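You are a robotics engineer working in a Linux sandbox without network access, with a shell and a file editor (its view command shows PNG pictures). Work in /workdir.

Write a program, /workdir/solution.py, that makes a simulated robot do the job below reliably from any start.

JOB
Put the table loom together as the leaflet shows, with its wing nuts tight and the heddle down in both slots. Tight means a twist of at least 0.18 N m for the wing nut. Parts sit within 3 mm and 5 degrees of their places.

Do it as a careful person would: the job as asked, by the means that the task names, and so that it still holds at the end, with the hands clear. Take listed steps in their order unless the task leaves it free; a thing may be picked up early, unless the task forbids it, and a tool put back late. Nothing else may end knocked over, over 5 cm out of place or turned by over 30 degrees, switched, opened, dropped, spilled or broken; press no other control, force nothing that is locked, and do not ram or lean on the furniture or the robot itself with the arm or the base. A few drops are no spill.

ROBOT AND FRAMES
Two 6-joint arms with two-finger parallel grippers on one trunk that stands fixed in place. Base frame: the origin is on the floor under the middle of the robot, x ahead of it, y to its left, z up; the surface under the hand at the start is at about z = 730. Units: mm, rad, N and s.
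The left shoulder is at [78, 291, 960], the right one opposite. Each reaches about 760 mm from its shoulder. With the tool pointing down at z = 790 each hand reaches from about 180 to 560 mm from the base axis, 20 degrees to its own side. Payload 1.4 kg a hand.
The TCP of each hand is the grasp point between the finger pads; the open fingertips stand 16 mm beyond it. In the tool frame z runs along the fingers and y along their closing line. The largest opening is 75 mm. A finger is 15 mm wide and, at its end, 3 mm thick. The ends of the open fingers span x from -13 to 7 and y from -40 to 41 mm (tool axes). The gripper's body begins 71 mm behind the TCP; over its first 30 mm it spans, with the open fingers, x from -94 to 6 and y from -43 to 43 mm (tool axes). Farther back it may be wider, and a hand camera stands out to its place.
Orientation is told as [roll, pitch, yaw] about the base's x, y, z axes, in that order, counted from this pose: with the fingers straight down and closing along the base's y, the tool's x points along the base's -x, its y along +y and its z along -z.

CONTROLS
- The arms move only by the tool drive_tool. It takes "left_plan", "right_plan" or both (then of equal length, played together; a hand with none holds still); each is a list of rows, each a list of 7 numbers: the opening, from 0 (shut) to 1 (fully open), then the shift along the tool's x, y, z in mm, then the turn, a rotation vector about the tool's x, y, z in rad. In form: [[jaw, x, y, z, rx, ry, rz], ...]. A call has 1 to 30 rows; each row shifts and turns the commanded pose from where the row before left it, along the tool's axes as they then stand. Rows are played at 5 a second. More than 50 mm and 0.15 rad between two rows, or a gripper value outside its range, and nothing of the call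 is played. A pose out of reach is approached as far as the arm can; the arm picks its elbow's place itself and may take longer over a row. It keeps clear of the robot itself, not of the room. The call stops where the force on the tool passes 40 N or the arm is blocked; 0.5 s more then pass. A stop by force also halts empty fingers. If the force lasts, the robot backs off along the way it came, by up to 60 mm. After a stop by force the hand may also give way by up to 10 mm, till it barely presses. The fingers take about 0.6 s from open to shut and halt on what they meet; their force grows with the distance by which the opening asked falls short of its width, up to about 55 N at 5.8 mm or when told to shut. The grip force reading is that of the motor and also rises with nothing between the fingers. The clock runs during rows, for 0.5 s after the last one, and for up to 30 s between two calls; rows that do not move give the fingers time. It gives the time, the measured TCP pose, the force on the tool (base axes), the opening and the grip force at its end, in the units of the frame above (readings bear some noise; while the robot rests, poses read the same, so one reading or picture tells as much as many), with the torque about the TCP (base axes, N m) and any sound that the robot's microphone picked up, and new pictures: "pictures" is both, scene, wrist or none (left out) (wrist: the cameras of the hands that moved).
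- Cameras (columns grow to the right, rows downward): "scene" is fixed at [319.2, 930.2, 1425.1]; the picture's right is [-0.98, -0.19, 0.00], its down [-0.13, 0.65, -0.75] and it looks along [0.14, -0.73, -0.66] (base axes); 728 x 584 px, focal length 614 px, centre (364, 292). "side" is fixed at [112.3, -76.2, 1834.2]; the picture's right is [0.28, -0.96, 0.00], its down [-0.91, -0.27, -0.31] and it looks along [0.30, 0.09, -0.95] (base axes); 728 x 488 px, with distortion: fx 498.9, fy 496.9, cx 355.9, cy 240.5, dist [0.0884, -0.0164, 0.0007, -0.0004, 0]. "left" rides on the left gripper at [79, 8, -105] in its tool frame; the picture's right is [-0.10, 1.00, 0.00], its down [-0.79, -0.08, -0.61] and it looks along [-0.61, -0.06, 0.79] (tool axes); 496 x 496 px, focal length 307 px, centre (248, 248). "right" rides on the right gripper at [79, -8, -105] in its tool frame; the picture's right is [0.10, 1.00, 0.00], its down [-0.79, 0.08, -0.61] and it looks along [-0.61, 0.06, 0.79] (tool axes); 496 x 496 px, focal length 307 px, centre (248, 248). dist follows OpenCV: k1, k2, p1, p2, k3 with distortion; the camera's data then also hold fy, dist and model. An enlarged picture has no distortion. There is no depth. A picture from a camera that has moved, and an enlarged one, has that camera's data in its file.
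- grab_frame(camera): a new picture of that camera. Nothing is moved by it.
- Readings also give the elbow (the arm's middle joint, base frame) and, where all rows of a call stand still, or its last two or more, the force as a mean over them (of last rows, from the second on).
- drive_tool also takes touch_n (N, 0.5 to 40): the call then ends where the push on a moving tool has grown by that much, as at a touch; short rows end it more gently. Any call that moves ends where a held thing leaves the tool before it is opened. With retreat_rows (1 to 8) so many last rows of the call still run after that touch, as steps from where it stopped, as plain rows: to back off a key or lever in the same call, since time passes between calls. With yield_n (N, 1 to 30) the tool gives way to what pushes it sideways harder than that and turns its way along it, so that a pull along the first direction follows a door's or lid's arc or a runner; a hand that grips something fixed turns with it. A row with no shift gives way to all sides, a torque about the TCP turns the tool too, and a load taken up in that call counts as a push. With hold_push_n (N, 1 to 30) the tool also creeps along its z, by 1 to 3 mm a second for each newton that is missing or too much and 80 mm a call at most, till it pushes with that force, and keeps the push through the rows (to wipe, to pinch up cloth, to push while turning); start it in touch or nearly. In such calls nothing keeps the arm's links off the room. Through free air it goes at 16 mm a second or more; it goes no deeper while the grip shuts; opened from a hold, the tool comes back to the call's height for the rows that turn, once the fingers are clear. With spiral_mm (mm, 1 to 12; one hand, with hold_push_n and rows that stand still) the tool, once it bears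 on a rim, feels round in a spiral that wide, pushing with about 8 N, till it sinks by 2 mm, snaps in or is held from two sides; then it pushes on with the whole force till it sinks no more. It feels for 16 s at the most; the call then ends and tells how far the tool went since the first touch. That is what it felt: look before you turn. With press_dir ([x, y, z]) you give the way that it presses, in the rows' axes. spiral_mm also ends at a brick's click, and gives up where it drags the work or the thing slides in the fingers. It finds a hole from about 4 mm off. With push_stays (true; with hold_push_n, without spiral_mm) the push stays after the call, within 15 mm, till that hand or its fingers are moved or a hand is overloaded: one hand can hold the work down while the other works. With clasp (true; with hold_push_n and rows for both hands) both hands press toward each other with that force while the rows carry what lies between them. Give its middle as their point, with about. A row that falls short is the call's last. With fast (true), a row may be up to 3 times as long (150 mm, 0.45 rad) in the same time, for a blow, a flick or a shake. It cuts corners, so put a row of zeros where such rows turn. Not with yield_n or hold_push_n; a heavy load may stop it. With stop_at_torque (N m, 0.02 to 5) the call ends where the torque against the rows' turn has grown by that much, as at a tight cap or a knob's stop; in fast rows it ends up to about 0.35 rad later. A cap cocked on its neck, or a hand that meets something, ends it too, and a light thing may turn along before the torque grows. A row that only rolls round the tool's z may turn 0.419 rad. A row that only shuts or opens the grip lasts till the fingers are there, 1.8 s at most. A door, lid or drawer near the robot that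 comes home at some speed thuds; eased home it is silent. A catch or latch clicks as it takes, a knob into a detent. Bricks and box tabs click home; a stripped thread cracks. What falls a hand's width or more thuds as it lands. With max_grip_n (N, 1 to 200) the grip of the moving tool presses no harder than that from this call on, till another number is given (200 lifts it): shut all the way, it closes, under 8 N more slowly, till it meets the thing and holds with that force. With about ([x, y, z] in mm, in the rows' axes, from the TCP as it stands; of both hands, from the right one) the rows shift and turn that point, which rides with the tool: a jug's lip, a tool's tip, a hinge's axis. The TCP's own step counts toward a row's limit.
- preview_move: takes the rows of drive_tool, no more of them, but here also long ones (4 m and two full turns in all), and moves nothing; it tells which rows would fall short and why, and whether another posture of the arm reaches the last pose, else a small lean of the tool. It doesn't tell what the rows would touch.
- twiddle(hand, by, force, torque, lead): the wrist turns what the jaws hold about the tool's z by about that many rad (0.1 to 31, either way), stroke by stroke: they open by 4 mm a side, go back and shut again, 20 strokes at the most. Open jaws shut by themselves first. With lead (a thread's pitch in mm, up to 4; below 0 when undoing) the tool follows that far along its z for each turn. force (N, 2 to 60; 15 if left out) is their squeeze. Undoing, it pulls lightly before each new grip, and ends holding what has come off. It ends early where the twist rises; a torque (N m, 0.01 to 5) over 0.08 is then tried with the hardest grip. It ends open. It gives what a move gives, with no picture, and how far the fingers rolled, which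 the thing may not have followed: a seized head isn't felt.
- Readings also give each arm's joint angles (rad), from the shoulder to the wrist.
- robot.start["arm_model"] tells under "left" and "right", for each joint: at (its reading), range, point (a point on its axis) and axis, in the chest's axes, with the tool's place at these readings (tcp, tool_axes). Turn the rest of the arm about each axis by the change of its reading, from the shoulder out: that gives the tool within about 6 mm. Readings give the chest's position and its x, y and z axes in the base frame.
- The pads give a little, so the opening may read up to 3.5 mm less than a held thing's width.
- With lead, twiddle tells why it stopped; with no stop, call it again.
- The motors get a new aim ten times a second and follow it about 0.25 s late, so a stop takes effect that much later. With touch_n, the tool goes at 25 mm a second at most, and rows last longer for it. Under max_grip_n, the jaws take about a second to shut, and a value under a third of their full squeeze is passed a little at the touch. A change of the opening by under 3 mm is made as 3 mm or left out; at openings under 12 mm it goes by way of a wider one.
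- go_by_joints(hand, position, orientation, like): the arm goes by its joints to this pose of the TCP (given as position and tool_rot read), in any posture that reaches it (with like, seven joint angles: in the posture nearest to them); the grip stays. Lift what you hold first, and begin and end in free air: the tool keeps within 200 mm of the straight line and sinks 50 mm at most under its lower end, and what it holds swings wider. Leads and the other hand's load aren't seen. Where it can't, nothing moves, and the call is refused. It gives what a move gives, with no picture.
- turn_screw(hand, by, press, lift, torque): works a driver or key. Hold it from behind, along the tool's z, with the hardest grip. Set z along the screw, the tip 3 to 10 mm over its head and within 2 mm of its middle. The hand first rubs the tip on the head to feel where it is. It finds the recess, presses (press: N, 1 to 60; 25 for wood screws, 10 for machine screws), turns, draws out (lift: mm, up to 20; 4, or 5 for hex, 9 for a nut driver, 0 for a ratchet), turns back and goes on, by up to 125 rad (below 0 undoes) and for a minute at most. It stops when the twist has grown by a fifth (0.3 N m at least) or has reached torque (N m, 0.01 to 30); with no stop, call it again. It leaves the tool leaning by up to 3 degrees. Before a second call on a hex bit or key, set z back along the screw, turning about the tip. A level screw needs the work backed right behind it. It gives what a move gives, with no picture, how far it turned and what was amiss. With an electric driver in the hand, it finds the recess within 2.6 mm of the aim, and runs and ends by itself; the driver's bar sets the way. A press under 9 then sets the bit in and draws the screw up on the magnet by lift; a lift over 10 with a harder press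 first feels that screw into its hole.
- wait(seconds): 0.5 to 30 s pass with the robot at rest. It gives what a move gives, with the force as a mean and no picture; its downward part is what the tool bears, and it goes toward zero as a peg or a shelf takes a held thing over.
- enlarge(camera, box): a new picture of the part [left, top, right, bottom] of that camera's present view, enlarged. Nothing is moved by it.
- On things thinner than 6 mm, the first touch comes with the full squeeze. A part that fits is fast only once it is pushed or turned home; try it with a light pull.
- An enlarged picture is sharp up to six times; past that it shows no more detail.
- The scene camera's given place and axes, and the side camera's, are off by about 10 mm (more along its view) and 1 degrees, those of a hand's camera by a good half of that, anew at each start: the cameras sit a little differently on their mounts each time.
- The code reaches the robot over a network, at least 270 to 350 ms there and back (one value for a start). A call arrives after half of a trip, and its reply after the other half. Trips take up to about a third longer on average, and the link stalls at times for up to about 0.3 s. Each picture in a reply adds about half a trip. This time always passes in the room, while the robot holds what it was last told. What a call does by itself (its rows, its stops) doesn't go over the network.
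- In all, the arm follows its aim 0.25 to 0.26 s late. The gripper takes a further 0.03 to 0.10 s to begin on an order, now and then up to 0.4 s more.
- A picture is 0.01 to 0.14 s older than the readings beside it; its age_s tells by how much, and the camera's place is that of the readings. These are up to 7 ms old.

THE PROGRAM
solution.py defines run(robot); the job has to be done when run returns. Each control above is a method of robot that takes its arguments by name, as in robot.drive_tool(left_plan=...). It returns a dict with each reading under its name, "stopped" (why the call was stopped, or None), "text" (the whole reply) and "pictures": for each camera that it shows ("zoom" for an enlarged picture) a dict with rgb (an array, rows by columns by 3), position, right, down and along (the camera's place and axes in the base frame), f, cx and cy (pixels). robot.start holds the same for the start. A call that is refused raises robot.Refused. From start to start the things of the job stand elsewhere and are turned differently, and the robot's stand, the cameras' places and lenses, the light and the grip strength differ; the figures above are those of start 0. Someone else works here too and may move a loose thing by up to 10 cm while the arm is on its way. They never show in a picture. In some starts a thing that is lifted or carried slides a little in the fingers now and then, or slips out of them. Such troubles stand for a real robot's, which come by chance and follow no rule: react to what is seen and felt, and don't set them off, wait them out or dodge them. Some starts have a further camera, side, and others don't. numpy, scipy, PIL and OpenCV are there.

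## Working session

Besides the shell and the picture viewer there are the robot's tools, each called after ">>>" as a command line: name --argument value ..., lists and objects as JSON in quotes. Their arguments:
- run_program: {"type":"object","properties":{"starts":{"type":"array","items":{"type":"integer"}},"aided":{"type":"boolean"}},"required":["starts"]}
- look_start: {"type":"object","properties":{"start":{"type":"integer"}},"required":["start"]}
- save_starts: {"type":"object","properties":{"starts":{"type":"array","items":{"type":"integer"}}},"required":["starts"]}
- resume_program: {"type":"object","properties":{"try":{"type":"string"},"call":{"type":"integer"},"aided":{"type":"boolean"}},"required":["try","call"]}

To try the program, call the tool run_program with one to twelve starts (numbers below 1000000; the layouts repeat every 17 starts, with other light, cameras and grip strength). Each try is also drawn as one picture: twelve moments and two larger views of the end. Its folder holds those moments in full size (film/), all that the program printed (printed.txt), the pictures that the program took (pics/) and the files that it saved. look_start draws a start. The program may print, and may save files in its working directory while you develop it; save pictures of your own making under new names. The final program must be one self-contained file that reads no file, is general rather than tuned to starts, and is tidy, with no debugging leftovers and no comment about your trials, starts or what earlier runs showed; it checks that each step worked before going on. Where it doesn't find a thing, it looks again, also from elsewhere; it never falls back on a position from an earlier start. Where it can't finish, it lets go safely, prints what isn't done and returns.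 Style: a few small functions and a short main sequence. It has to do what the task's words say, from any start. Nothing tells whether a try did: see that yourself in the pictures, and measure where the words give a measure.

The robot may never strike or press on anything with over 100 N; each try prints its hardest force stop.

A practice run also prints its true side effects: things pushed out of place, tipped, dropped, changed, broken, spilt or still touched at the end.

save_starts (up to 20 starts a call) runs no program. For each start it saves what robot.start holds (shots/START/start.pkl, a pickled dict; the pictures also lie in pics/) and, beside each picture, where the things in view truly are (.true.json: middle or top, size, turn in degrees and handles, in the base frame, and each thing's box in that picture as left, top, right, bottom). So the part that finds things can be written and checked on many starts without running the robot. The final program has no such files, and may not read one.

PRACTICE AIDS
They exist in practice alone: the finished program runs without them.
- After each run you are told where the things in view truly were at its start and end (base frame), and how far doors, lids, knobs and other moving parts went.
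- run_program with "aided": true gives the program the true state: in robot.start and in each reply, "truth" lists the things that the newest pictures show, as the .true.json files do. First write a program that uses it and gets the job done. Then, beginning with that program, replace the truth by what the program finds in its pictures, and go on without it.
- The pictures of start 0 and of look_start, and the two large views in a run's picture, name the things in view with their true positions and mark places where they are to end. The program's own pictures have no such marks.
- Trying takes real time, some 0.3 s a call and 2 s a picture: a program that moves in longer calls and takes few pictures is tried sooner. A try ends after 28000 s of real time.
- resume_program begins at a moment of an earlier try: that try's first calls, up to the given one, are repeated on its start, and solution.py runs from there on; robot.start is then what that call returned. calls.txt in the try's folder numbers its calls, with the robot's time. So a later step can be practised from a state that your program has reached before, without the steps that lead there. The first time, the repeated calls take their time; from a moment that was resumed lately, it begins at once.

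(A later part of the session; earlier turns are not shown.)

```bash
cd /workdir; ls; wc -l src/*; cat src/a_base.py src/a_debug.py src/b_shape.py src/b_tparts.py
```

```text
build.sh
dev
mont.py
pics
runs
shots
solution.py
src
start0
tmp
   87 src/a_base.py
   13 src/a_debug.py
  100 src/b_shape.py
   52 src/b_tparts.py
  183 src/c_vision.py
   63 src/d_chain.py
  118 src/e_arm.py
   63 src/f_calib.py
  110 src/g_find.py
  229 src/h_bench.py
  154 src/i_plan.py
  323 src/j_work.py
  112 src/k_nuts.py
  110 src/l_far.py
   76 src/m_main.py
 1793 total
"""Puts the table loom together.

Both hand cameras find the parts by colour and measure them by fitting their outlines.
Views of the bed calibrate the arms. Each part is then picked, lined up by sight, put
in its place and checked. Units: mm, rad, N. A pose is a 4 x 4 matrix in the base frame.
"""
from contextlib import suppress
from functools import cache
from itertools import islice, product

import cv2
import numpy as np
from scipy.optimize import least_squares, linear_sum_assignment
from scipy.spatial import ConvexHull
from scipy.spatial.transform import Rotation

TABLE = 730.0
PI = np.pi
DOWN = np.diag([-1.0, 1.0, -1.0])


class Trouble(Exception):
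    """A step did not work out."""


# ---------------------------------------------------------------- poses

def rot(v):
    return cv2.Rodrigues(np.asarray(v, float))[0]


def rotvec(T):
    return Rotation.from_matrix(T[:3, :3]).as_rotvec()


def frame(p=(0, 0, 0), R=np.eye(3)):
    T = np.eye(4)
    T[:3, :3], T[:3, 3] = R, p
    return T


def shift(x=0.0, y=0.0, z=0.0, yaw=0.0):
    return frame((x, y, z), rot((0, 0, yaw)))


def inv(T):
    return frame(-T[:3, :3].T @ T[:3, 3], T[:3, :3].T)


def apply(T, p):
    return np.asarray(p, float) @ T[:3, :3].T + T[:3, 3]


def twist(d):
    return frame(d[:3], rot(d[3:]))


def untwist(T):
    return np.r_[T[:3, 3], rotvec(T)]


def wrap(angle, period=2 * PI):
    return (angle + period / 2) % period - period / 2


def yaw_of(T):
    return np.arctan2(T[1, 0], T[0, 0])


def norm(v):
    return np.linalg.norm(v, axis=-1)


def tool_pose(p, yaw, tilt=0.0):
    """Fingers down, the camera looking toward yaw; tilt swings the fingers that way too."""
    return frame(p, rot((0, 0, yaw)) @ rot((0, -tilt, 0)) @ DOWN)


def camera_pose(picture):
    axes = np.array([picture["right"], picture["down"], picture["along"]]).T
    return frame(picture["position"], Rotation.from_matrix(axes).as_matrix())


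def between(A, B, t):
    return frame(A[:3, 3] + t * (B[:3, 3] - A[:3, 3]), A[:3, :3] @ rot(t * rotvec(inv(A) @ B)))


import pickle, time  #dbg
np.set_printoptions(precision=2, suppress=True, linewidth=200)  #dbg
NOTES = []; QS = []  #dbg
def note(*a):  #dbg
    NOTES.append(' '.join(str(np.round(x, 2)) if isinstance(x, (float, np.floating)) else str(x) for x in a))  #dbg
    open('notes.txt', 'a').write(NOTES[-1] + '\n')  #dbg
DEG = np.array([1, 1, 1, 57.3, 57.3, 57.3]); SHOWN = [0]; SNAPS = [0]; GRASP = [np.eye(4)]  #dbg
def show(view, items, others=(), scale=1):  #dbg
    img = view.rgb.copy()  #dbg
    for k, (shape, T) in enumerate(items):  #dbg
        i, w = outline(view, shape, T, [*(o for o in others if o[0] is not shape), *hand_of(view, shape)])  #dbg
        for u in view.project(apply(T, shape.points[i])): cv2.circle(img, tuple(np.rint(u * 8).astype(int)), 4, [(0, 255, 0), (255, 0, 255), (0, 255, 255)][k % 3], -1, cv2.LINE_AA, 3)  #dbg
    SHOWN[0] += 1; cv2.imwrite(f'show_{SHOWN[0]:03d}.jpg', img[..., ::-1], [1, 93]); note('  show', SHOWN[0])  #dbg
# ---------------------------------------------------------------- shapes

def box(x, y, z):
    return np.array(list(product(x, y, z)), float)


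def prism(outline, axis, span):
    return np.array([np.insert(np.array(p, float), axis, s) for p in outline for s in span])


def lathe(profile, at=(0, 0), sides=16):
    angles = np.arange(sides) * 2 * PI / sides
    return np.array([(at[0] + r * np.cos(a), at[1] + r * np.sin(a), z) for r, z in profile for a in angles])


def slab(x, y, z, radius):
    """A box about the z axis whose upper and lower edges are rounded."""
    insets = radius * (1 - np.cos(np.arange(4) * PI / 6))
    return np.vstack([box((a - x, x - a), (a - y, y - a), (z[0] + b, z[1] - b)) for a, b in zip(insets, insets[::-1])])


def peg(at, top, radius=2.95):
    return lathe([(radius, 2), (radius, top - 2.5), (0.65 * radius, top)], at, 12)


def solid_edges(corners, step):
    """Face planes of a convex solid and points on its edges: place, direction, two normals, weight."""
    hull, rows = ConvexHull(corners), []
    normals = hull.equations[:, :3]
    for i, (triangle, neighbours) in enumerate(zip(hull.simplices, hull.neighbors)):
        for k, j in enumerate(neighbours):
            if j > i and normals[i] @ normals[j] < 0.9999:
                a, b = corners[np.delete(triangle, k)]
                length = norm(b - a)
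                count = max(1, round(length / step))
                rows += [np.r_[a + (b - a) * (t + 0.5) / count, (b - a) / length, normals[i], normals[j],
                               min(1, length / step)] for t in range(count)]
    return np.unique(hull.equations.round(4), axis=0), np.array(rows)


class Shape:
    """A union of convex solids. Holes add a rim to look for; plain solids only hide and collide."""

    def __init__(self, solids, holes=(), plain=(), step=3.0):
        self.solids, self.makeup = [*solids, *plain], (solids, holes, plain)
        self.planes, edges = zip(*(solid_edges(s, step) for s in self.solids))
        self.skin = np.vstack([e[:, :3] for e in edges])
        self.radius = norm(self.skin).max()
        rows = [self.uncovered(e, k) for k, e in enumerate(edges[:len(solids)])]
        angles = np.arange(16) * PI / 8
        c, s, o = np.cos(angles), np.sin(angles), np.zeros(16)
        rows += [np.c_[x + r * c, y + r * s, z + o, -s, c, o, o, o, o + 1, o, o, o - 1, o + 1] for x, y, z, r in holes]
        self.points, self.along, self.left, self.right, weight = np.split(np.vstack(rows), [3, 6, 9, 12], axis=1)
        self.weight, self.sharp = weight[:, 0], (self.left * self.right).sum(1) < 0.8

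    def uncovered(self, e, own):
        for P in self.planes[:own] + self.planes[own + 1:]:
            depth = e[:, :3] @ P[:, :3].T + P[:, 3]
            parallel = np.maximum(e[:, 6:9] @ P[:, :3].T, e[:, 9:12] @ P[:, :3].T) > 0.9
            flush = ((np.abs(depth) < 0.02) & parallel).any(1)
            e = e[depth.max(1) > np.where(flush, 0.02, -0.02)]
        return e

    def hides(self, eye, points, margin=0.0):
        ray = points - eye
        hit, end = np.zeros(len(points), bool), 1 - 1 / norm(ray)
        for P in self.planes:
            rate = ray @ P[:, :3].T
            t = (margin - P[:, :3] @ eye - P[:, 3]) / np.where(np.abs(rate) < 1e-9, 1e-9, rate)
            enter, leave = np.where(rate < 0, t, 0).max(1), np.where(rate >= 0, t, np.inf).min(1)
            hit |= enter < np.minimum(leave - 1e-3, end)
        return hit

    def distance(self, points, far=30.0):
        """Least distance of the points from this shape, at most far; negative inside."""
        best = far
        for corners, P in zip(self.solids, self.planes):
            near = points[((points > corners.min(0) - best) & (points < corners.max(0) + best)).all(1)]
            if len(near):
                best = min(best, (near @ P[:, :3].T + P[:, 3]).max(1).min())
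        return best


def joined(items):
    """One shape made of several, each at its pose."""
    solids, holes, plain = [], [], []
    for shape, T in items:
        solids += [apply(T, s) for s in shape.makeup[0]]
        holes += [(*apply(T, h[:3]), h[3]) for h in shape.makeup[1]]
        plain += [apply(T, s) for s in shape.makeup[2]]
    return Shape(solids, holes, plain, step=4)


def clearance(a, A, b, B):
    D = inv(A) @ B
    if norm(D[:3, 3]) > a.radius + b.radius + 30:
        return 30.0
    return min(a.distance(apply(D, b.skin)), b.distance(apply(inv(D), a.skin)))


SIDES = (-1, 1)
STAND = 8.0
BOLTS = [(105 * a, 85 * b) for a in SIDES for b in SIDES]
WINGS = [prism([(5 * a, 0.9), (11.9 * a, 3.2), (16.5 * a, 11.1), (15.4 * a, 18), (10.6 * a, 18), (5.5 * a, 9.5)],
               1, (-1.66, 1.66)) for a in SIDES]
SHAPES = {
    "bed": Shape([slab(129.85, 109.75, (1.3, 20), 2.7), *(peg(at, 79.5) for at in BOLTS),
                  *(peg((66 * a, -39), 33.5, 2.2) for a in SIDES), prism([(0, -109), (8, -97), (-8, -97)], 2, (19, 20.1))],
                 [(*at, z, 3) for at in BOLTS for z in (20.2, 65.75)], step=4),
    "bed top": Shape([box((-129.2, 129.2), (-109.2, 109.2), (18.5, 19))], step=4),
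    "shuttle": Shape([box((-62.3, 62.3), (-13, 13), (0, 16)), box((-37, 37), (-14, 14), (0, 17)),
                      *(prism([(58 * a, 3.6 * b), (58 * a, 13 * b), (66 * a, 13 * b), (77.5 * a, 9.2 * b), (77.5 * a, 5 * b)],
                              2, (0, 16)) for a in SIDES for b in SIDES)], step=2.5),
    "riser": Shape([lathe([(11.5, 0), (12, 0.5), (12, 13.5), (11.5, 14)], sides=32)], [(0, 0, 13.8, 3.7)], step=2),
    "rail": Shape([box((-99.8, 99.8), (-11.9, 11.9), (0, 17.8)), *(peg((16 * a, 0), 32) for a in SIDES)],
                  [(85 * a, 0, 17.8, 3.55) for a in SIDES]),
    "beam": Shape([box((-120, 120), (-13, 13), (0, 16))], [(105 * a, 0, 16, 3.55) for a in SIDES],
                  [box((-66, 66), (-2.8, 2.8), (15, 22.5))]),
    "nut": Shape([lathe([(7.5, 0), (6.6, 9.8)], sides=24), *WINGS], [(0, 0, 9.8, 3.3)], step=1.2),
    "wing": Shape(WINGS[:1], step=1.2),
    "block": Shape([box((-25, 25), (-11, 11), (0, 28)),
                    *(prism([(4.6 * a, 27), (25 * a, 27), (25 * a, 28), (20 * a, 42), (7 * a, 42), (4.6 * a, 39)],
                            1, (-11, 11)) for a in SIDES)], step=2),
    "heddle": Shape([box((-116, 116), (-3.8, 3.8), (51, 68)), box((-81, 81), (-3, 3), (0, 9.5)),
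                     *(box((80.5 * a, 88.7 * a), (-3, 3), (0, 52)) for a in SIDES)],
                    plain=[box((-81, 81), (-1, 1), (1, 52))]),
    "stand": Shape([slab(79.5, 24.5, (0, 8), 3)], plain=[box((-70, 70), (-17, 17), (7, 26))]),
}
SHAPES["loom"] = SHAPES["bed top"]
SHAPES["heddle on stand"] = joined([(SHAPES["heddle"], np.eye(4)), (SHAPES["stand"], shift(z=-STAND))])


@cache
def hand_shape(gap, with_camera=False):
    """The gripper in its tool frame: two fingers, their racks and the body."""
    tip = [(5.8, 0, 14.7), (5.5, 2.9, 14.7), (-4.9, 0, 14.7), (-4.9, 2.9, 14.7), (-17.3, 0, 0.9)]
    waist = [(6.9, 0.4, -12.9), (6.4, 7.4, -12.9), (-27.8, 0.4, -12.9), (-23.8, 5.9, -12.9)]
    root = [(9.2, 1.5, -46.1), (7.3, 20.4, -46.1), (-53.8, 1.5, -46.1), (-45.8, 16.3, -46.1)]
    heel = [(10, 1.5, -58), (8, 23, -58), (-60, 1.5, -58), (-60, 23, -58)]
    parts = [[np.array([(x, s * (gap / 2 + y), z) for x, y, z in part]) for s in SIDES]
             for part in (tip + waist, waist + root, root + heel)]
    wide = max(45, gap / 2 + 30)
    body = [box((-94, 8), (-wide, wide), (-101, -57)), box((-80, -8), (-36, 36), (-200, -100))]
    camera = [prism([(91, -101), (72, -116), (105, -119), (86, -134)], 1, (-22, 22)), box((-9, 85), (-14, 14), (-134, -118))]
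    return Shape(parts[0] + parts[1], plain=parts[2] + body + camera * with_camera, step=2.5)


def hand_of(view, shape):
    hand = hand_shape(round(view.gap))
    return [] if shape is hand else [(hand, view.tool, 1.0)]
```

```bash
cd /workdir; cat src/c_vision.py src/d_chain.py src/e_arm.py
```

```text
# ---------------------------------------------------------------- fitting outlines

COLOURS = {  # mean and spread of redness, yellowness and brightness
    "table": ((0, 0, -0.2), (0.02, 0.025, 0.25)),
    "black": ((-0.01, -0.025, -1.3), (0.025, 0.03, 0.27)),
    "floor": ((0.02, 0.18, -0.7), (0.025, 0.06, 0.3)),
    "pale": ((0.12, 0.23, -0.1), (0.03, 0.05, 0.28)),
    "wood": ((0.23, 0.36, -0.35), (0.035, 0.05, 0.28)),
    "red": ((0.44, 0.3, -0.55), (0.055, 0.07, 0.3)),
    "brown": ((0.23, 0.15, -1.05), (0.055, 0.055, 0.27)),
    "brass": ((0.21, 0.67, -0.5), (0.05, 0.16, 0.3)),
    "teal": ((-0.45, -0.06, -0.65), (0.11, 0.04, 0.3)),
}


class View:
    """A picture from a hand camera, with the joint angles and finger gap it was taken at."""

    def __init__(self, arm, picture):
        self.arm, self.q, self.gap = arm, arm.q, arm.gap
        self.rgb, self.f = picture["rgb"], picture["f"]
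        self.centre = np.array([picture["cx"], picture["cy"]]) - 0.5
        self.size = np.array(self.rgb.shape[1::-1])
        image = np.log(cv2.GaussianBlur(self.rgb.astype(np.float32), (0, 0), 0.9) + 150)
        image += 2 * (image - image.mean(2, keepdims=True))  # colour counts for more than shade
        gx, gy = (cv2.Sobel(image, cv2.CV_32F, dx, 1 - dx, scale=0.125) for dx in (1, 0))
        self.tensor = np.dstack([(gx * gx).mean(2), (gy * gy).mean(2), (gx * gy).mean(2)])
        self.shares = None
        SNAPS[0] += 1; self.n = SNAPS[0]  #dbg
        self.update()

    def update(self):
        self.tool = self.arm.pose(self.q)
        self.pose = self.tool @ self.arm.mount()

    def project(self, points):
        c = apply(inv(self.pose), points)
        return c[..., :2] / np.maximum(c[..., 2:], 1e-3) * self.f + self.centre

    def ridges(self, blur):
        """The picture's edges as blurred lines: per pixel, cosine and sine of twice their normal's angle."""
        xx, yy, xy = cv2.split(self.tensor)
        power, angle = cv2.cartToPolar(xx - yy, 2 * xy)
        step = np.dstack([np.cos(angle / 2), np.sin(angle / 2)])
        pixels = np.indices(power.shape, np.float32)[::-1].transpose(1, 2, 0)
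        crest = power >= np.maximum(*(cv2.remap(power, pixels + s * step, None, cv2.INTER_LINEAR) for s in SIDES))
        lines = np.dstack([xx - yy, 2 * xy]) * (crest / (power + 0.013 ** 2))[..., None]
        return cv2.GaussianBlur(lines.astype(np.float32), (0, 0), blur) * blur * 2.5

    def tint(self):
        """Per pixel: redness, yellowness and brightness, as logarithms and against the table's white."""
        image = np.log(cv2.GaussianBlur(self.rgb.astype(np.float32), (0, 0), 0.8) + 10) - self.arm.white
        red, yellow, bright = image[..., 0] - image[..., 1], image[..., 1] - image[..., 2], image.max(2)
        red = np.where(self.rgb[..., 0] > 245, np.maximum(red, np.minimum(0.55 * yellow, 0.15)), red)  # overexposed
        return np.dstack([red, yellow, bright - np.percentile(bright, 90)]).astype(np.float32)

    def share(self, colours):
        """Per pixel: the chance that it has one of these colours."""
        if self.shares is None:
            tint = self.tint()
            odds = {name: (1 + (((tint - np.float32(mean)) / np.float32(sd)) ** 2).sum(2) / 8) ** -6 / np.prod(sd)
                    for name, (mean, sd) in COLOURS.items()}
            total = sum(odds.values())
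            self.shares = {name: np.uint8(255 * o / total) for name, o in odds.items()}
            self.shares["edge"] = cv2.dilate(np.uint8(255 * (self.tensor[..., :2].sum(2) > 0.02 ** 2)), np.ones((5, 5)))
        return sum(self.shares[name] for name in colours.split()) / np.float32(255)

    def clear(self):
        """A coarse mask of the pixels that the gripper does not hide."""
        u = (np.stack(np.meshgrid(*[np.arange(64)] * 2), 2).reshape(-1, 2) + 0.5) * self.size / 64
        mount = self.arm.mount()
        far = apply(mount, np.c_[(u - self.centre) / self.f, np.ones(len(u))] * 300)
        hidden = hand_shape(round(self.gap)).hides(mount[:3, 3], far, 2.0)
        return cv2.resize(np.float32(~hidden).reshape(64, 64), self.size)


def outline(view, shape, T, others, rim_only=False):
    """Indices and weights of a shape's edge points that the view shows."""
    eye = apply(inv(T), view.pose[:3, 3])
    a, b = (((eye - shape.points) * n).sum(1) > 0 for n in (shape.left, shape.right))
    u = view.project(apply(T, shape.points))
    shown = (a != b) | (a & shape.sharp & (not rim_only))
    i = np.flatnonzero(shown & (u > 3).all(1) & (u < view.size - 4).all(1))
    i = i[~shape.hides(eye, shape.points[i])]
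    for other, X, margin in others:
        i = i[~other.hides(apply(inv(X), view.pose[:3, 3]), apply(inv(X) @ T, shape.points[i]), margin)]
    return i, (shape.weight * np.where(a != b, 1.0, 0.5))[i]


def linearise(view, shape, T, i, pivot):
    """Pixels and outward normals of edge points, and how they move with a twist about the pivot."""
    p = apply(T, shape.points[i])
    u = view.project(p)
    along = view.project(p + 0.1 * shape.along[i] @ T[:3, :3].T) - u
    out = view.project(p + 0.1 * (shape.left + shape.right)[i] @ T[:3, :3].T) - u
    n = along[:, ::-1] * (-1, 1) / (norm(along)[:, None] + 1e-12)
    n[(n * out).sum(1) < 0] *= -1
    local, steps = apply(inv(pivot), p), np.diag([1e-2] * 3 + [1e-4] * 3)
    return u, n, np.array([(view.project(apply(pivot @ twist(e), local)) - u) / e.sum() for e in steps])


def scan(image, u, n, s):
    return cv2.remap(image, (u[:, None] + s[:, None] * n[:, None]).astype(np.float32), None,
                     cv2.INTER_CUBIC, borderMode=cv2.BORDER_REPLICATE)


def find_edges(view, u, n, reach):
    """Offset and strength of the best edge across each point."""
    s = np.arange(-int(2.5 * reach) - 2, int(2.5 * reach) + 3)
    xx, yy, xy = scan(view.tensor, u, n, s).transpose(2, 0, 1)
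    power = xx * n[:, :1] ** 2 + yy * n[:, 1:] ** 2 + 2 * xy * n[:, :1] * n[:, 1:]
    g, across = np.sqrt(np.maximum([power, xx + yy - power], 0))
    a, b, c = g[:, :-2], g[:, 1:-1], g[:, 2:]
    offset = s[1:-1] + 0.5 * (a - c) / np.minimum(a - 2 * b + c, -1e-6)
    strength = np.maximum(b - across[:, 1:-1], 0) * ((b >= a) & (b > c))
    w = strength ** 2 / (strength ** 2 + 0.011 ** 2)
    best = np.arange(len(u)), (w * np.sqrt(strength) / (1 + (offset / reach) ** 2)).argmax(1)
    return np.where(w[best] > 0, offset[best], 0), w[best]


def find_border(share, u, n, reach):
    """Offset and strength of the place where a colour ends, going outward across each point."""
    width = max(2, int(reach / 3))
    s = np.arange(-int(2 * reach) - width, int(2 * reach) + width + 1)
    total = scan(share, u, n, s).cumsum(1)
    fall = (2 * total[:, width:-width] - total[:, :-2 * width] - total[:, 2 * width:]) / width
    offset = s[width:-width] + 0.5
    best = (fall / (1 + (offset / (2 * reach)) ** 2)).argmax(1)
    return offset[best], np.clip(fall[np.arange(len(u)), best], 0, 1)


def fit(views, shape, start, spread, pivot=None, others=(), reaches=(4, 3, 2, 1.5, 1.2, 1), colour=None, guess=None):
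    """Moves a shape onto its edges, or onto the border of its colour, in the views.

    spread says how far it may shift and turn about the pivot. Gives the pose, the share of
    the outline that was found, and the information matrix.
    """
    pivot, T = start if pivot is None else pivot, start if guess is None else guess
    for step, reach in enumerate(reaches):
        if step % 3 == 0:
            shown = [outline(v, shape, T, [*others, *hand_of(v, shape)], colour is not None) for v in views]
        H = np.diag(np.asarray(spread, float) ** -2)
        pull, found, total = -H @ untwist(inv(pivot) @ T @ inv(start) @ pivot), 0, 10
        for view, (i, weight) in zip(views, shown):
            if len(i):
                u, n, J = linearise(view, shape, T, i, pivot)
                J = (J * n).sum(2).T
                offset, w = find_border(view.share(colour), u, n, reach) if colour else find_edges(view, u, n, reach)
                w = w * weight / (1 + (offset / reach) ** 2) ** 2
                H, pull = H + (J.T * w) @ J / reach ** 2, pull + (J.T * w) @ offset / reach ** 2
                found, total = found + w.sum(), total + weight.sum()
        T = pivot @ twist(np.linalg.solve(H, pull)) @ inv(pivot) @ T
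    return T, found / total, H


def agreement(views, shape, T, moves, pivot, others, blur):
    """How much of a shape's outline lies on edges after each of these small twists about the pivot."""
    total = np.zeros(len(moves))
    for view in views:
        i, weight = outline(view, shape, T, [*others, *hand_of(view, shape)])
        if len(i):
            u, n, J = linearise(view, shape, T, i, pivot)
            lines = cv2.remap(view.ridges(blur), np.float32(u + np.tensordot(moves, J, 1)), None, cv2.INTER_LINEAR)
            total += np.maximum(lines[..., 0] * (n[:, 0] ** 2 - n[:, 1] ** 2) + lines[..., 1] * 2 * n[:, 0] * n[:, 1], 0) @ weight
    return total


def search(views, shape, start, spread, span, pivot=None, others=()):
    """Like fit, but first tries a grid of moves within the span. Gives the pose, its quality and a score."""
    pivot, steps = start if pivot is None else pivot, np.repeat((1, 1.3 / shape.radius), 3)
    moves = np.array(list(product(*(np.arange(-n, n + 1) for n in np.rint(span / steps))))) * steps
    scores = agreement(views, shape, start, moves, pivot, others, 2.0) - norm(moves / spread) ** 2 / 2
    fits = []
    for _ in range(5):
        best = moves[scores.argmax()]
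        scores[norm((moves - best)[:, :3]) < 2.9] = -np.inf
        T, quality, _ = fit(views, shape, start, spread, pivot, others, (3, 2.5, 2, 2, 1.5, 1.5),
                            guess=pivot @ twist(best) @ inv(pivot) @ start)
        odds = norm(untwist(inv(pivot) @ T @ inv(start) @ pivot) / spread) ** 2 / 2
        fits.append((T, quality, agreement(views, shape, T, np.zeros((1, 6)), pivot, others, 1.0)[0] - odds))
    return max(fits, key=lambda r: r[2])


# ---------------------------------------------------------------- arms

class Chain:
    """An arm's kinematics: base yaw, three pitch joints, wrist yaw and roll."""
    JOINTS = [0, 1, 3, 4, 5, 6]
    AXES = np.eye(3)[[2, 1, 1, 1, 0, 2]]
    ZERO = np.array([0, 0, 0, 0, PI / 2, 0])

    def __init__(self, start, side):
        model = start["arm_model"][side]
        chest = frame(start["chest position"], np.array(start["chest axes"]).T)
        self.low, self.high = np.array(model["range"])[self.JOINTS].T
        self.links, T = [], np.eye(4)
        sense = model["axis"][0][2]
        angles = (np.array(model["at"])[self.JOINTS] - self.ZERO) * (sense, 1, 1, 1, sense, sense)
        used = [(1, 1, 1), (1, 0, 1), (0, 0, 1), (1, 0, 1), (0, 0, 1), (0, 0, 0)]
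        for point, axis, angle, mask in zip(np.array(model["point"])[self.JOINTS], self.AXES, angles, used):
            self.links.append(apply(inv(T), point) * mask)
            T = T @ frame(self.links[-1], rot(axis * angle))
        self.tool = frame(apply(inv(T), model["tcp"]))
        self.chest, self.foot = chest, apply(chest, self.links[0])
        self.low[2] = self.straight()

    def frames(self, q):
        out = [self.chest]
        for link, axis, angle in zip(self.links, self.AXES, q - self.ZERO):
            out.append(out[-1] @ frame(link, rot(axis * angle)))
        return out[1:]

    def fk(self, q):
        return self.frames(q)[-1] @ self.tool

    def ik(self, X, least=0.0):
        """Joint angles for a pose; beyond the reach the elbow comes out with the least bend."""
        W = inv(self.chest) @ X @ inv(self.tool)
        x, y, z = W[:3, 3] - self.links[0]
        base = np.arctan2(y, x)
        R = rot((0, 0, -base)) @ W[:3, :3]
        pitch = np.arctan2(R[0, 2], R[2, 2]) % (2 * PI)
        r = np.hypot(x, y) - self.links[1][0] - self.links[4][2] * np.sin(pitch)
        z -= self.links[1][2] + self.links[4][2] * np.cos(pitch)
        upper, fore = norm(self.links[2]), norm(self.links[3])
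        bend = np.arccos(np.clip((r * r + z * z - upper ** 2 - fore ** 2) / (2 * upper * fore), -1, np.cos(least)))
        shoulder = np.arctan2(r, z) - np.arctan2(fore * np.sin(bend), upper + fore * np.cos(bend))
        elbow = bend + self.straight()
        return np.array([base, shoulder, elbow, pitch - shoulder - elbow,
                         PI / 2 - np.arcsin(R[1, 2]), np.arctan2(R[1, 0], R[1, 1])])

    def straight(self):
        return np.arctan2(-self.links[3][0], self.links[3][2])

    def slack(self, q):
        """How far the joints are from their limits and the elbow from straight."""
        return min((q - self.low).min(), (self.high - q).min(), (q[2] - self.straight() - 0.2) / 2)

    def levers(self, q):
        """The lever of the hand's weight about each joint, in units of 100 mm."""
        frames = self.frames(q)
        centre = apply(frames[-1], self.tool[:3, 3] * (0, 0, 0.4))
        arms = [(F[:3, :3] @ axis, centre - F[:3, 3]) for F, axis in zip(frames, self.AXES)]
        return np.array([a[1] * d[0] - a[0] * d[1] for a, d in arms]) / 100


class Arm:
    """An arm with its camera. Poses are true ones: the calibrated errors are allowed for."""
    FRICTION = np.array([3.5, 11, 8, 6, 3, 6]) * 1e-3
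    SPREAD = np.r_[[0.015] * 3, [0.05] * 3, [0.003] * 3, 13, 4, 4, 3, 3, 6, [0.007] * 3]
    GUARD = np.array([(x, y * s, z, r) for s in SIDES for x, y, z, r in  # balls that the robot keeps off itself
                      [(-6, 42, -7, 17), (-5, 46, -53, 25), (-83, 51, -56, 21), (-2, 46, -76, 25),
                       (110, 12, -118, 0), (-42, 0, -137, 47), (-33, 0, -192, 39)]])

    def __init__(self, robot, side):
        self.robot, self.side, self.chain = robot, side, Chain(robot.start, side)
        self.errors = np.zeros(18)  # joint offsets, flex of the pitch joints, foot, camera mount
        self.jaw = self.jaw_sent = 1.0
        self.lead, self.white = np.zeros(6), np.zeros(3)
        self.read(robot.start)
        self.optics = robot.start["pictures"][side]
        self.lens = inv(self.chain.fk(self.q)) @ camera_pose(self.optics)
        self.anchor()

    def read(self, reply):
        R = Rotation.from_euler("xyz", reply[self.side + "_tool_rot"]).as_matrix() @ DOWN
        self.q = self.chain.ik(frame(reply[self.side + "_position"], R))
        self.reply, self.gap = reply, reply[self.side + "_finger_gap"]

    def anchor(self):
        """Takes the present reading as the goal."""
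        self.goal, self.command = self.q, self.chain.fk(self.q)

    def trim(self):
        """After a move through free air: takes up most of the lasting error between command and reading."""
        reading = self.chain.fk(self.q + self.lead)
        self.command = between(self.command, reading, 0.6 * (norm(rotvec(inv(reading) @ self.command)) < 0.08))

    def slip(self, q):
        return self.errors[:6] + np.r_[0, self.errors[6:9], 0, 0] * self.chain.levers(q)

    def pose(self, q=None):
        q = self.q if q is None else q
        return frame(self.errors[9:12]) @ self.chain.fk(q + self.slip(q))

    def mount(self):
        return self.lens @ twist(self.errors[12:])

    def joints(self, X):
        q = self.chain.ik(frame(-self.errors[9:12]) @ X, 0.13)
        return q - self.slip(q)

    def slack(self, X):
        """How far a pose is from the limits of the joints and of the reach."""
        q = self.chain.ik(frame(-self.errors[9:12]) @ X)
        return min(self.chain.slack(q - self.errors[:6]), self.chain.slack(q))

    def limits(self):
        """The joints' ranges as they are read. The stops lie at the true angles."""
        return self.chain.low - np.minimum(self.errors[:6], 0), self.chain.high - np.maximum(self.errors[:6], 0)

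    def leeway(self, X):
        """How far the robot reckons the hand to be from its shelf and from this arm's foot."""
        if X[0, 3] > 400:
            return 100.0
        c = apply(self.chain.fk(self.joints(X)), self.GUARD[:, :3])
        gaps = np.array([(c[:, 0] - 156, c[:, 2] - 863), (norm(c[:, :2] - self.chain.foot[:2]) - 60, c[:, 2] - 1025)])
        return (np.hypot(*np.maximum(gaps, 0).swapaxes(0, 1)) + np.minimum(gaps.max(1), 0) - self.GUARD[:, 3]).min()

    def row(self, q):
        moving = np.abs(q - self.goal) > 4e-4
        self.lead = np.where(moving, np.sign(q - self.goal) * self.FRICTION, self.lead)
        last, self.command, self.goal = self.command, self.chain.fk(q + self.lead), q
        return [float(v) for v in (self.jaw, *untwist(inv(last) @ self.command))]

    def follow(self, path, rest=1, swing=0.105, **options):
        """Sets the fingers, then drives through joint goals, leading each joint by its friction. True if not stopped."""
        rows = [[float(self.jaw)] + [0.0] * 6] if self.jaw != self.jaw_sent else []
        self.jaw_sent = self.jaw
        low, high = self.limits()
        for q in np.clip([*path, *[path[-1]] * rest], low + 0.03, high - 0.03):
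            start, step = self.goal, inv(self.chain.fk(self.goal)) @ self.chain.fk(q)
            way = 300 * abs(q[0] - start[0]) + norm(step[:3, 3])
            count = int(max(way / 320, np.abs(q - start).max(), norm(rotvec(step))) / swing) + 1
            rows += [self.row(start + (q - start) * (i + 1) / count) for i in range(count)]
        return all(self.drive(rows[i:i + 30], **options) for i in range(0, len(rows), 30))

    def drive(self, rows, **options):
        try:
            self.read(self.robot.drive_tool(**{self.side + "_plan": rows}, **options))
        except self.robot.Refused as refusal:
            self.anchor()
            raise Trouble(f"a move was refused ({refusal})") from refusal
        if self.reply["stopped"] or "out of reach" in self.reply["text"]:
            note("HALT", self.reply["stopped"], [l for l in self.reply["text"].split("\n") if "reach" in l])  #dbg
            self.anchor()
            return False
        return True

    def straight(self, start, end, step=10.0):
        count = int(max(norm(end[:3, 3] - start[:3, 3]) / step, norm(rotvec(inv(start) @ end)) / 0.1)) + 1
        return [self.joints(between(start, end, (i + 1) / count)) for i in range(count)]

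    def move(self, X, step=10.0, **options):
        """Goes to a pose along a straight line, step mm in a row."""
        return self.follow(self.straight(self.pose(self.goal), X, step), **options)

    def miss(self):
        """The way from where the tool is to its goal."""
        return (self.pose(self.goal) - self.pose())[:3, 3]

    def grip(self, width, force=200):
        self.jaw = float(np.clip(width / 75, 0, 1))
        self.follow([self.goal], rest=2, max_grip_n=force)

    def snap(self, box=None):
        if box is None:
            picture = self.robot.grab_frame(camera=self.side)["pictures"][self.side]
        else:
            picture = self.robot.enlarge(camera=self.side, box=[int(v) for v in box])["pictures"]["zoom"]
        self.q = self.chain.ik(camera_pose(picture) @ inv(self.lens))
        return picture
```

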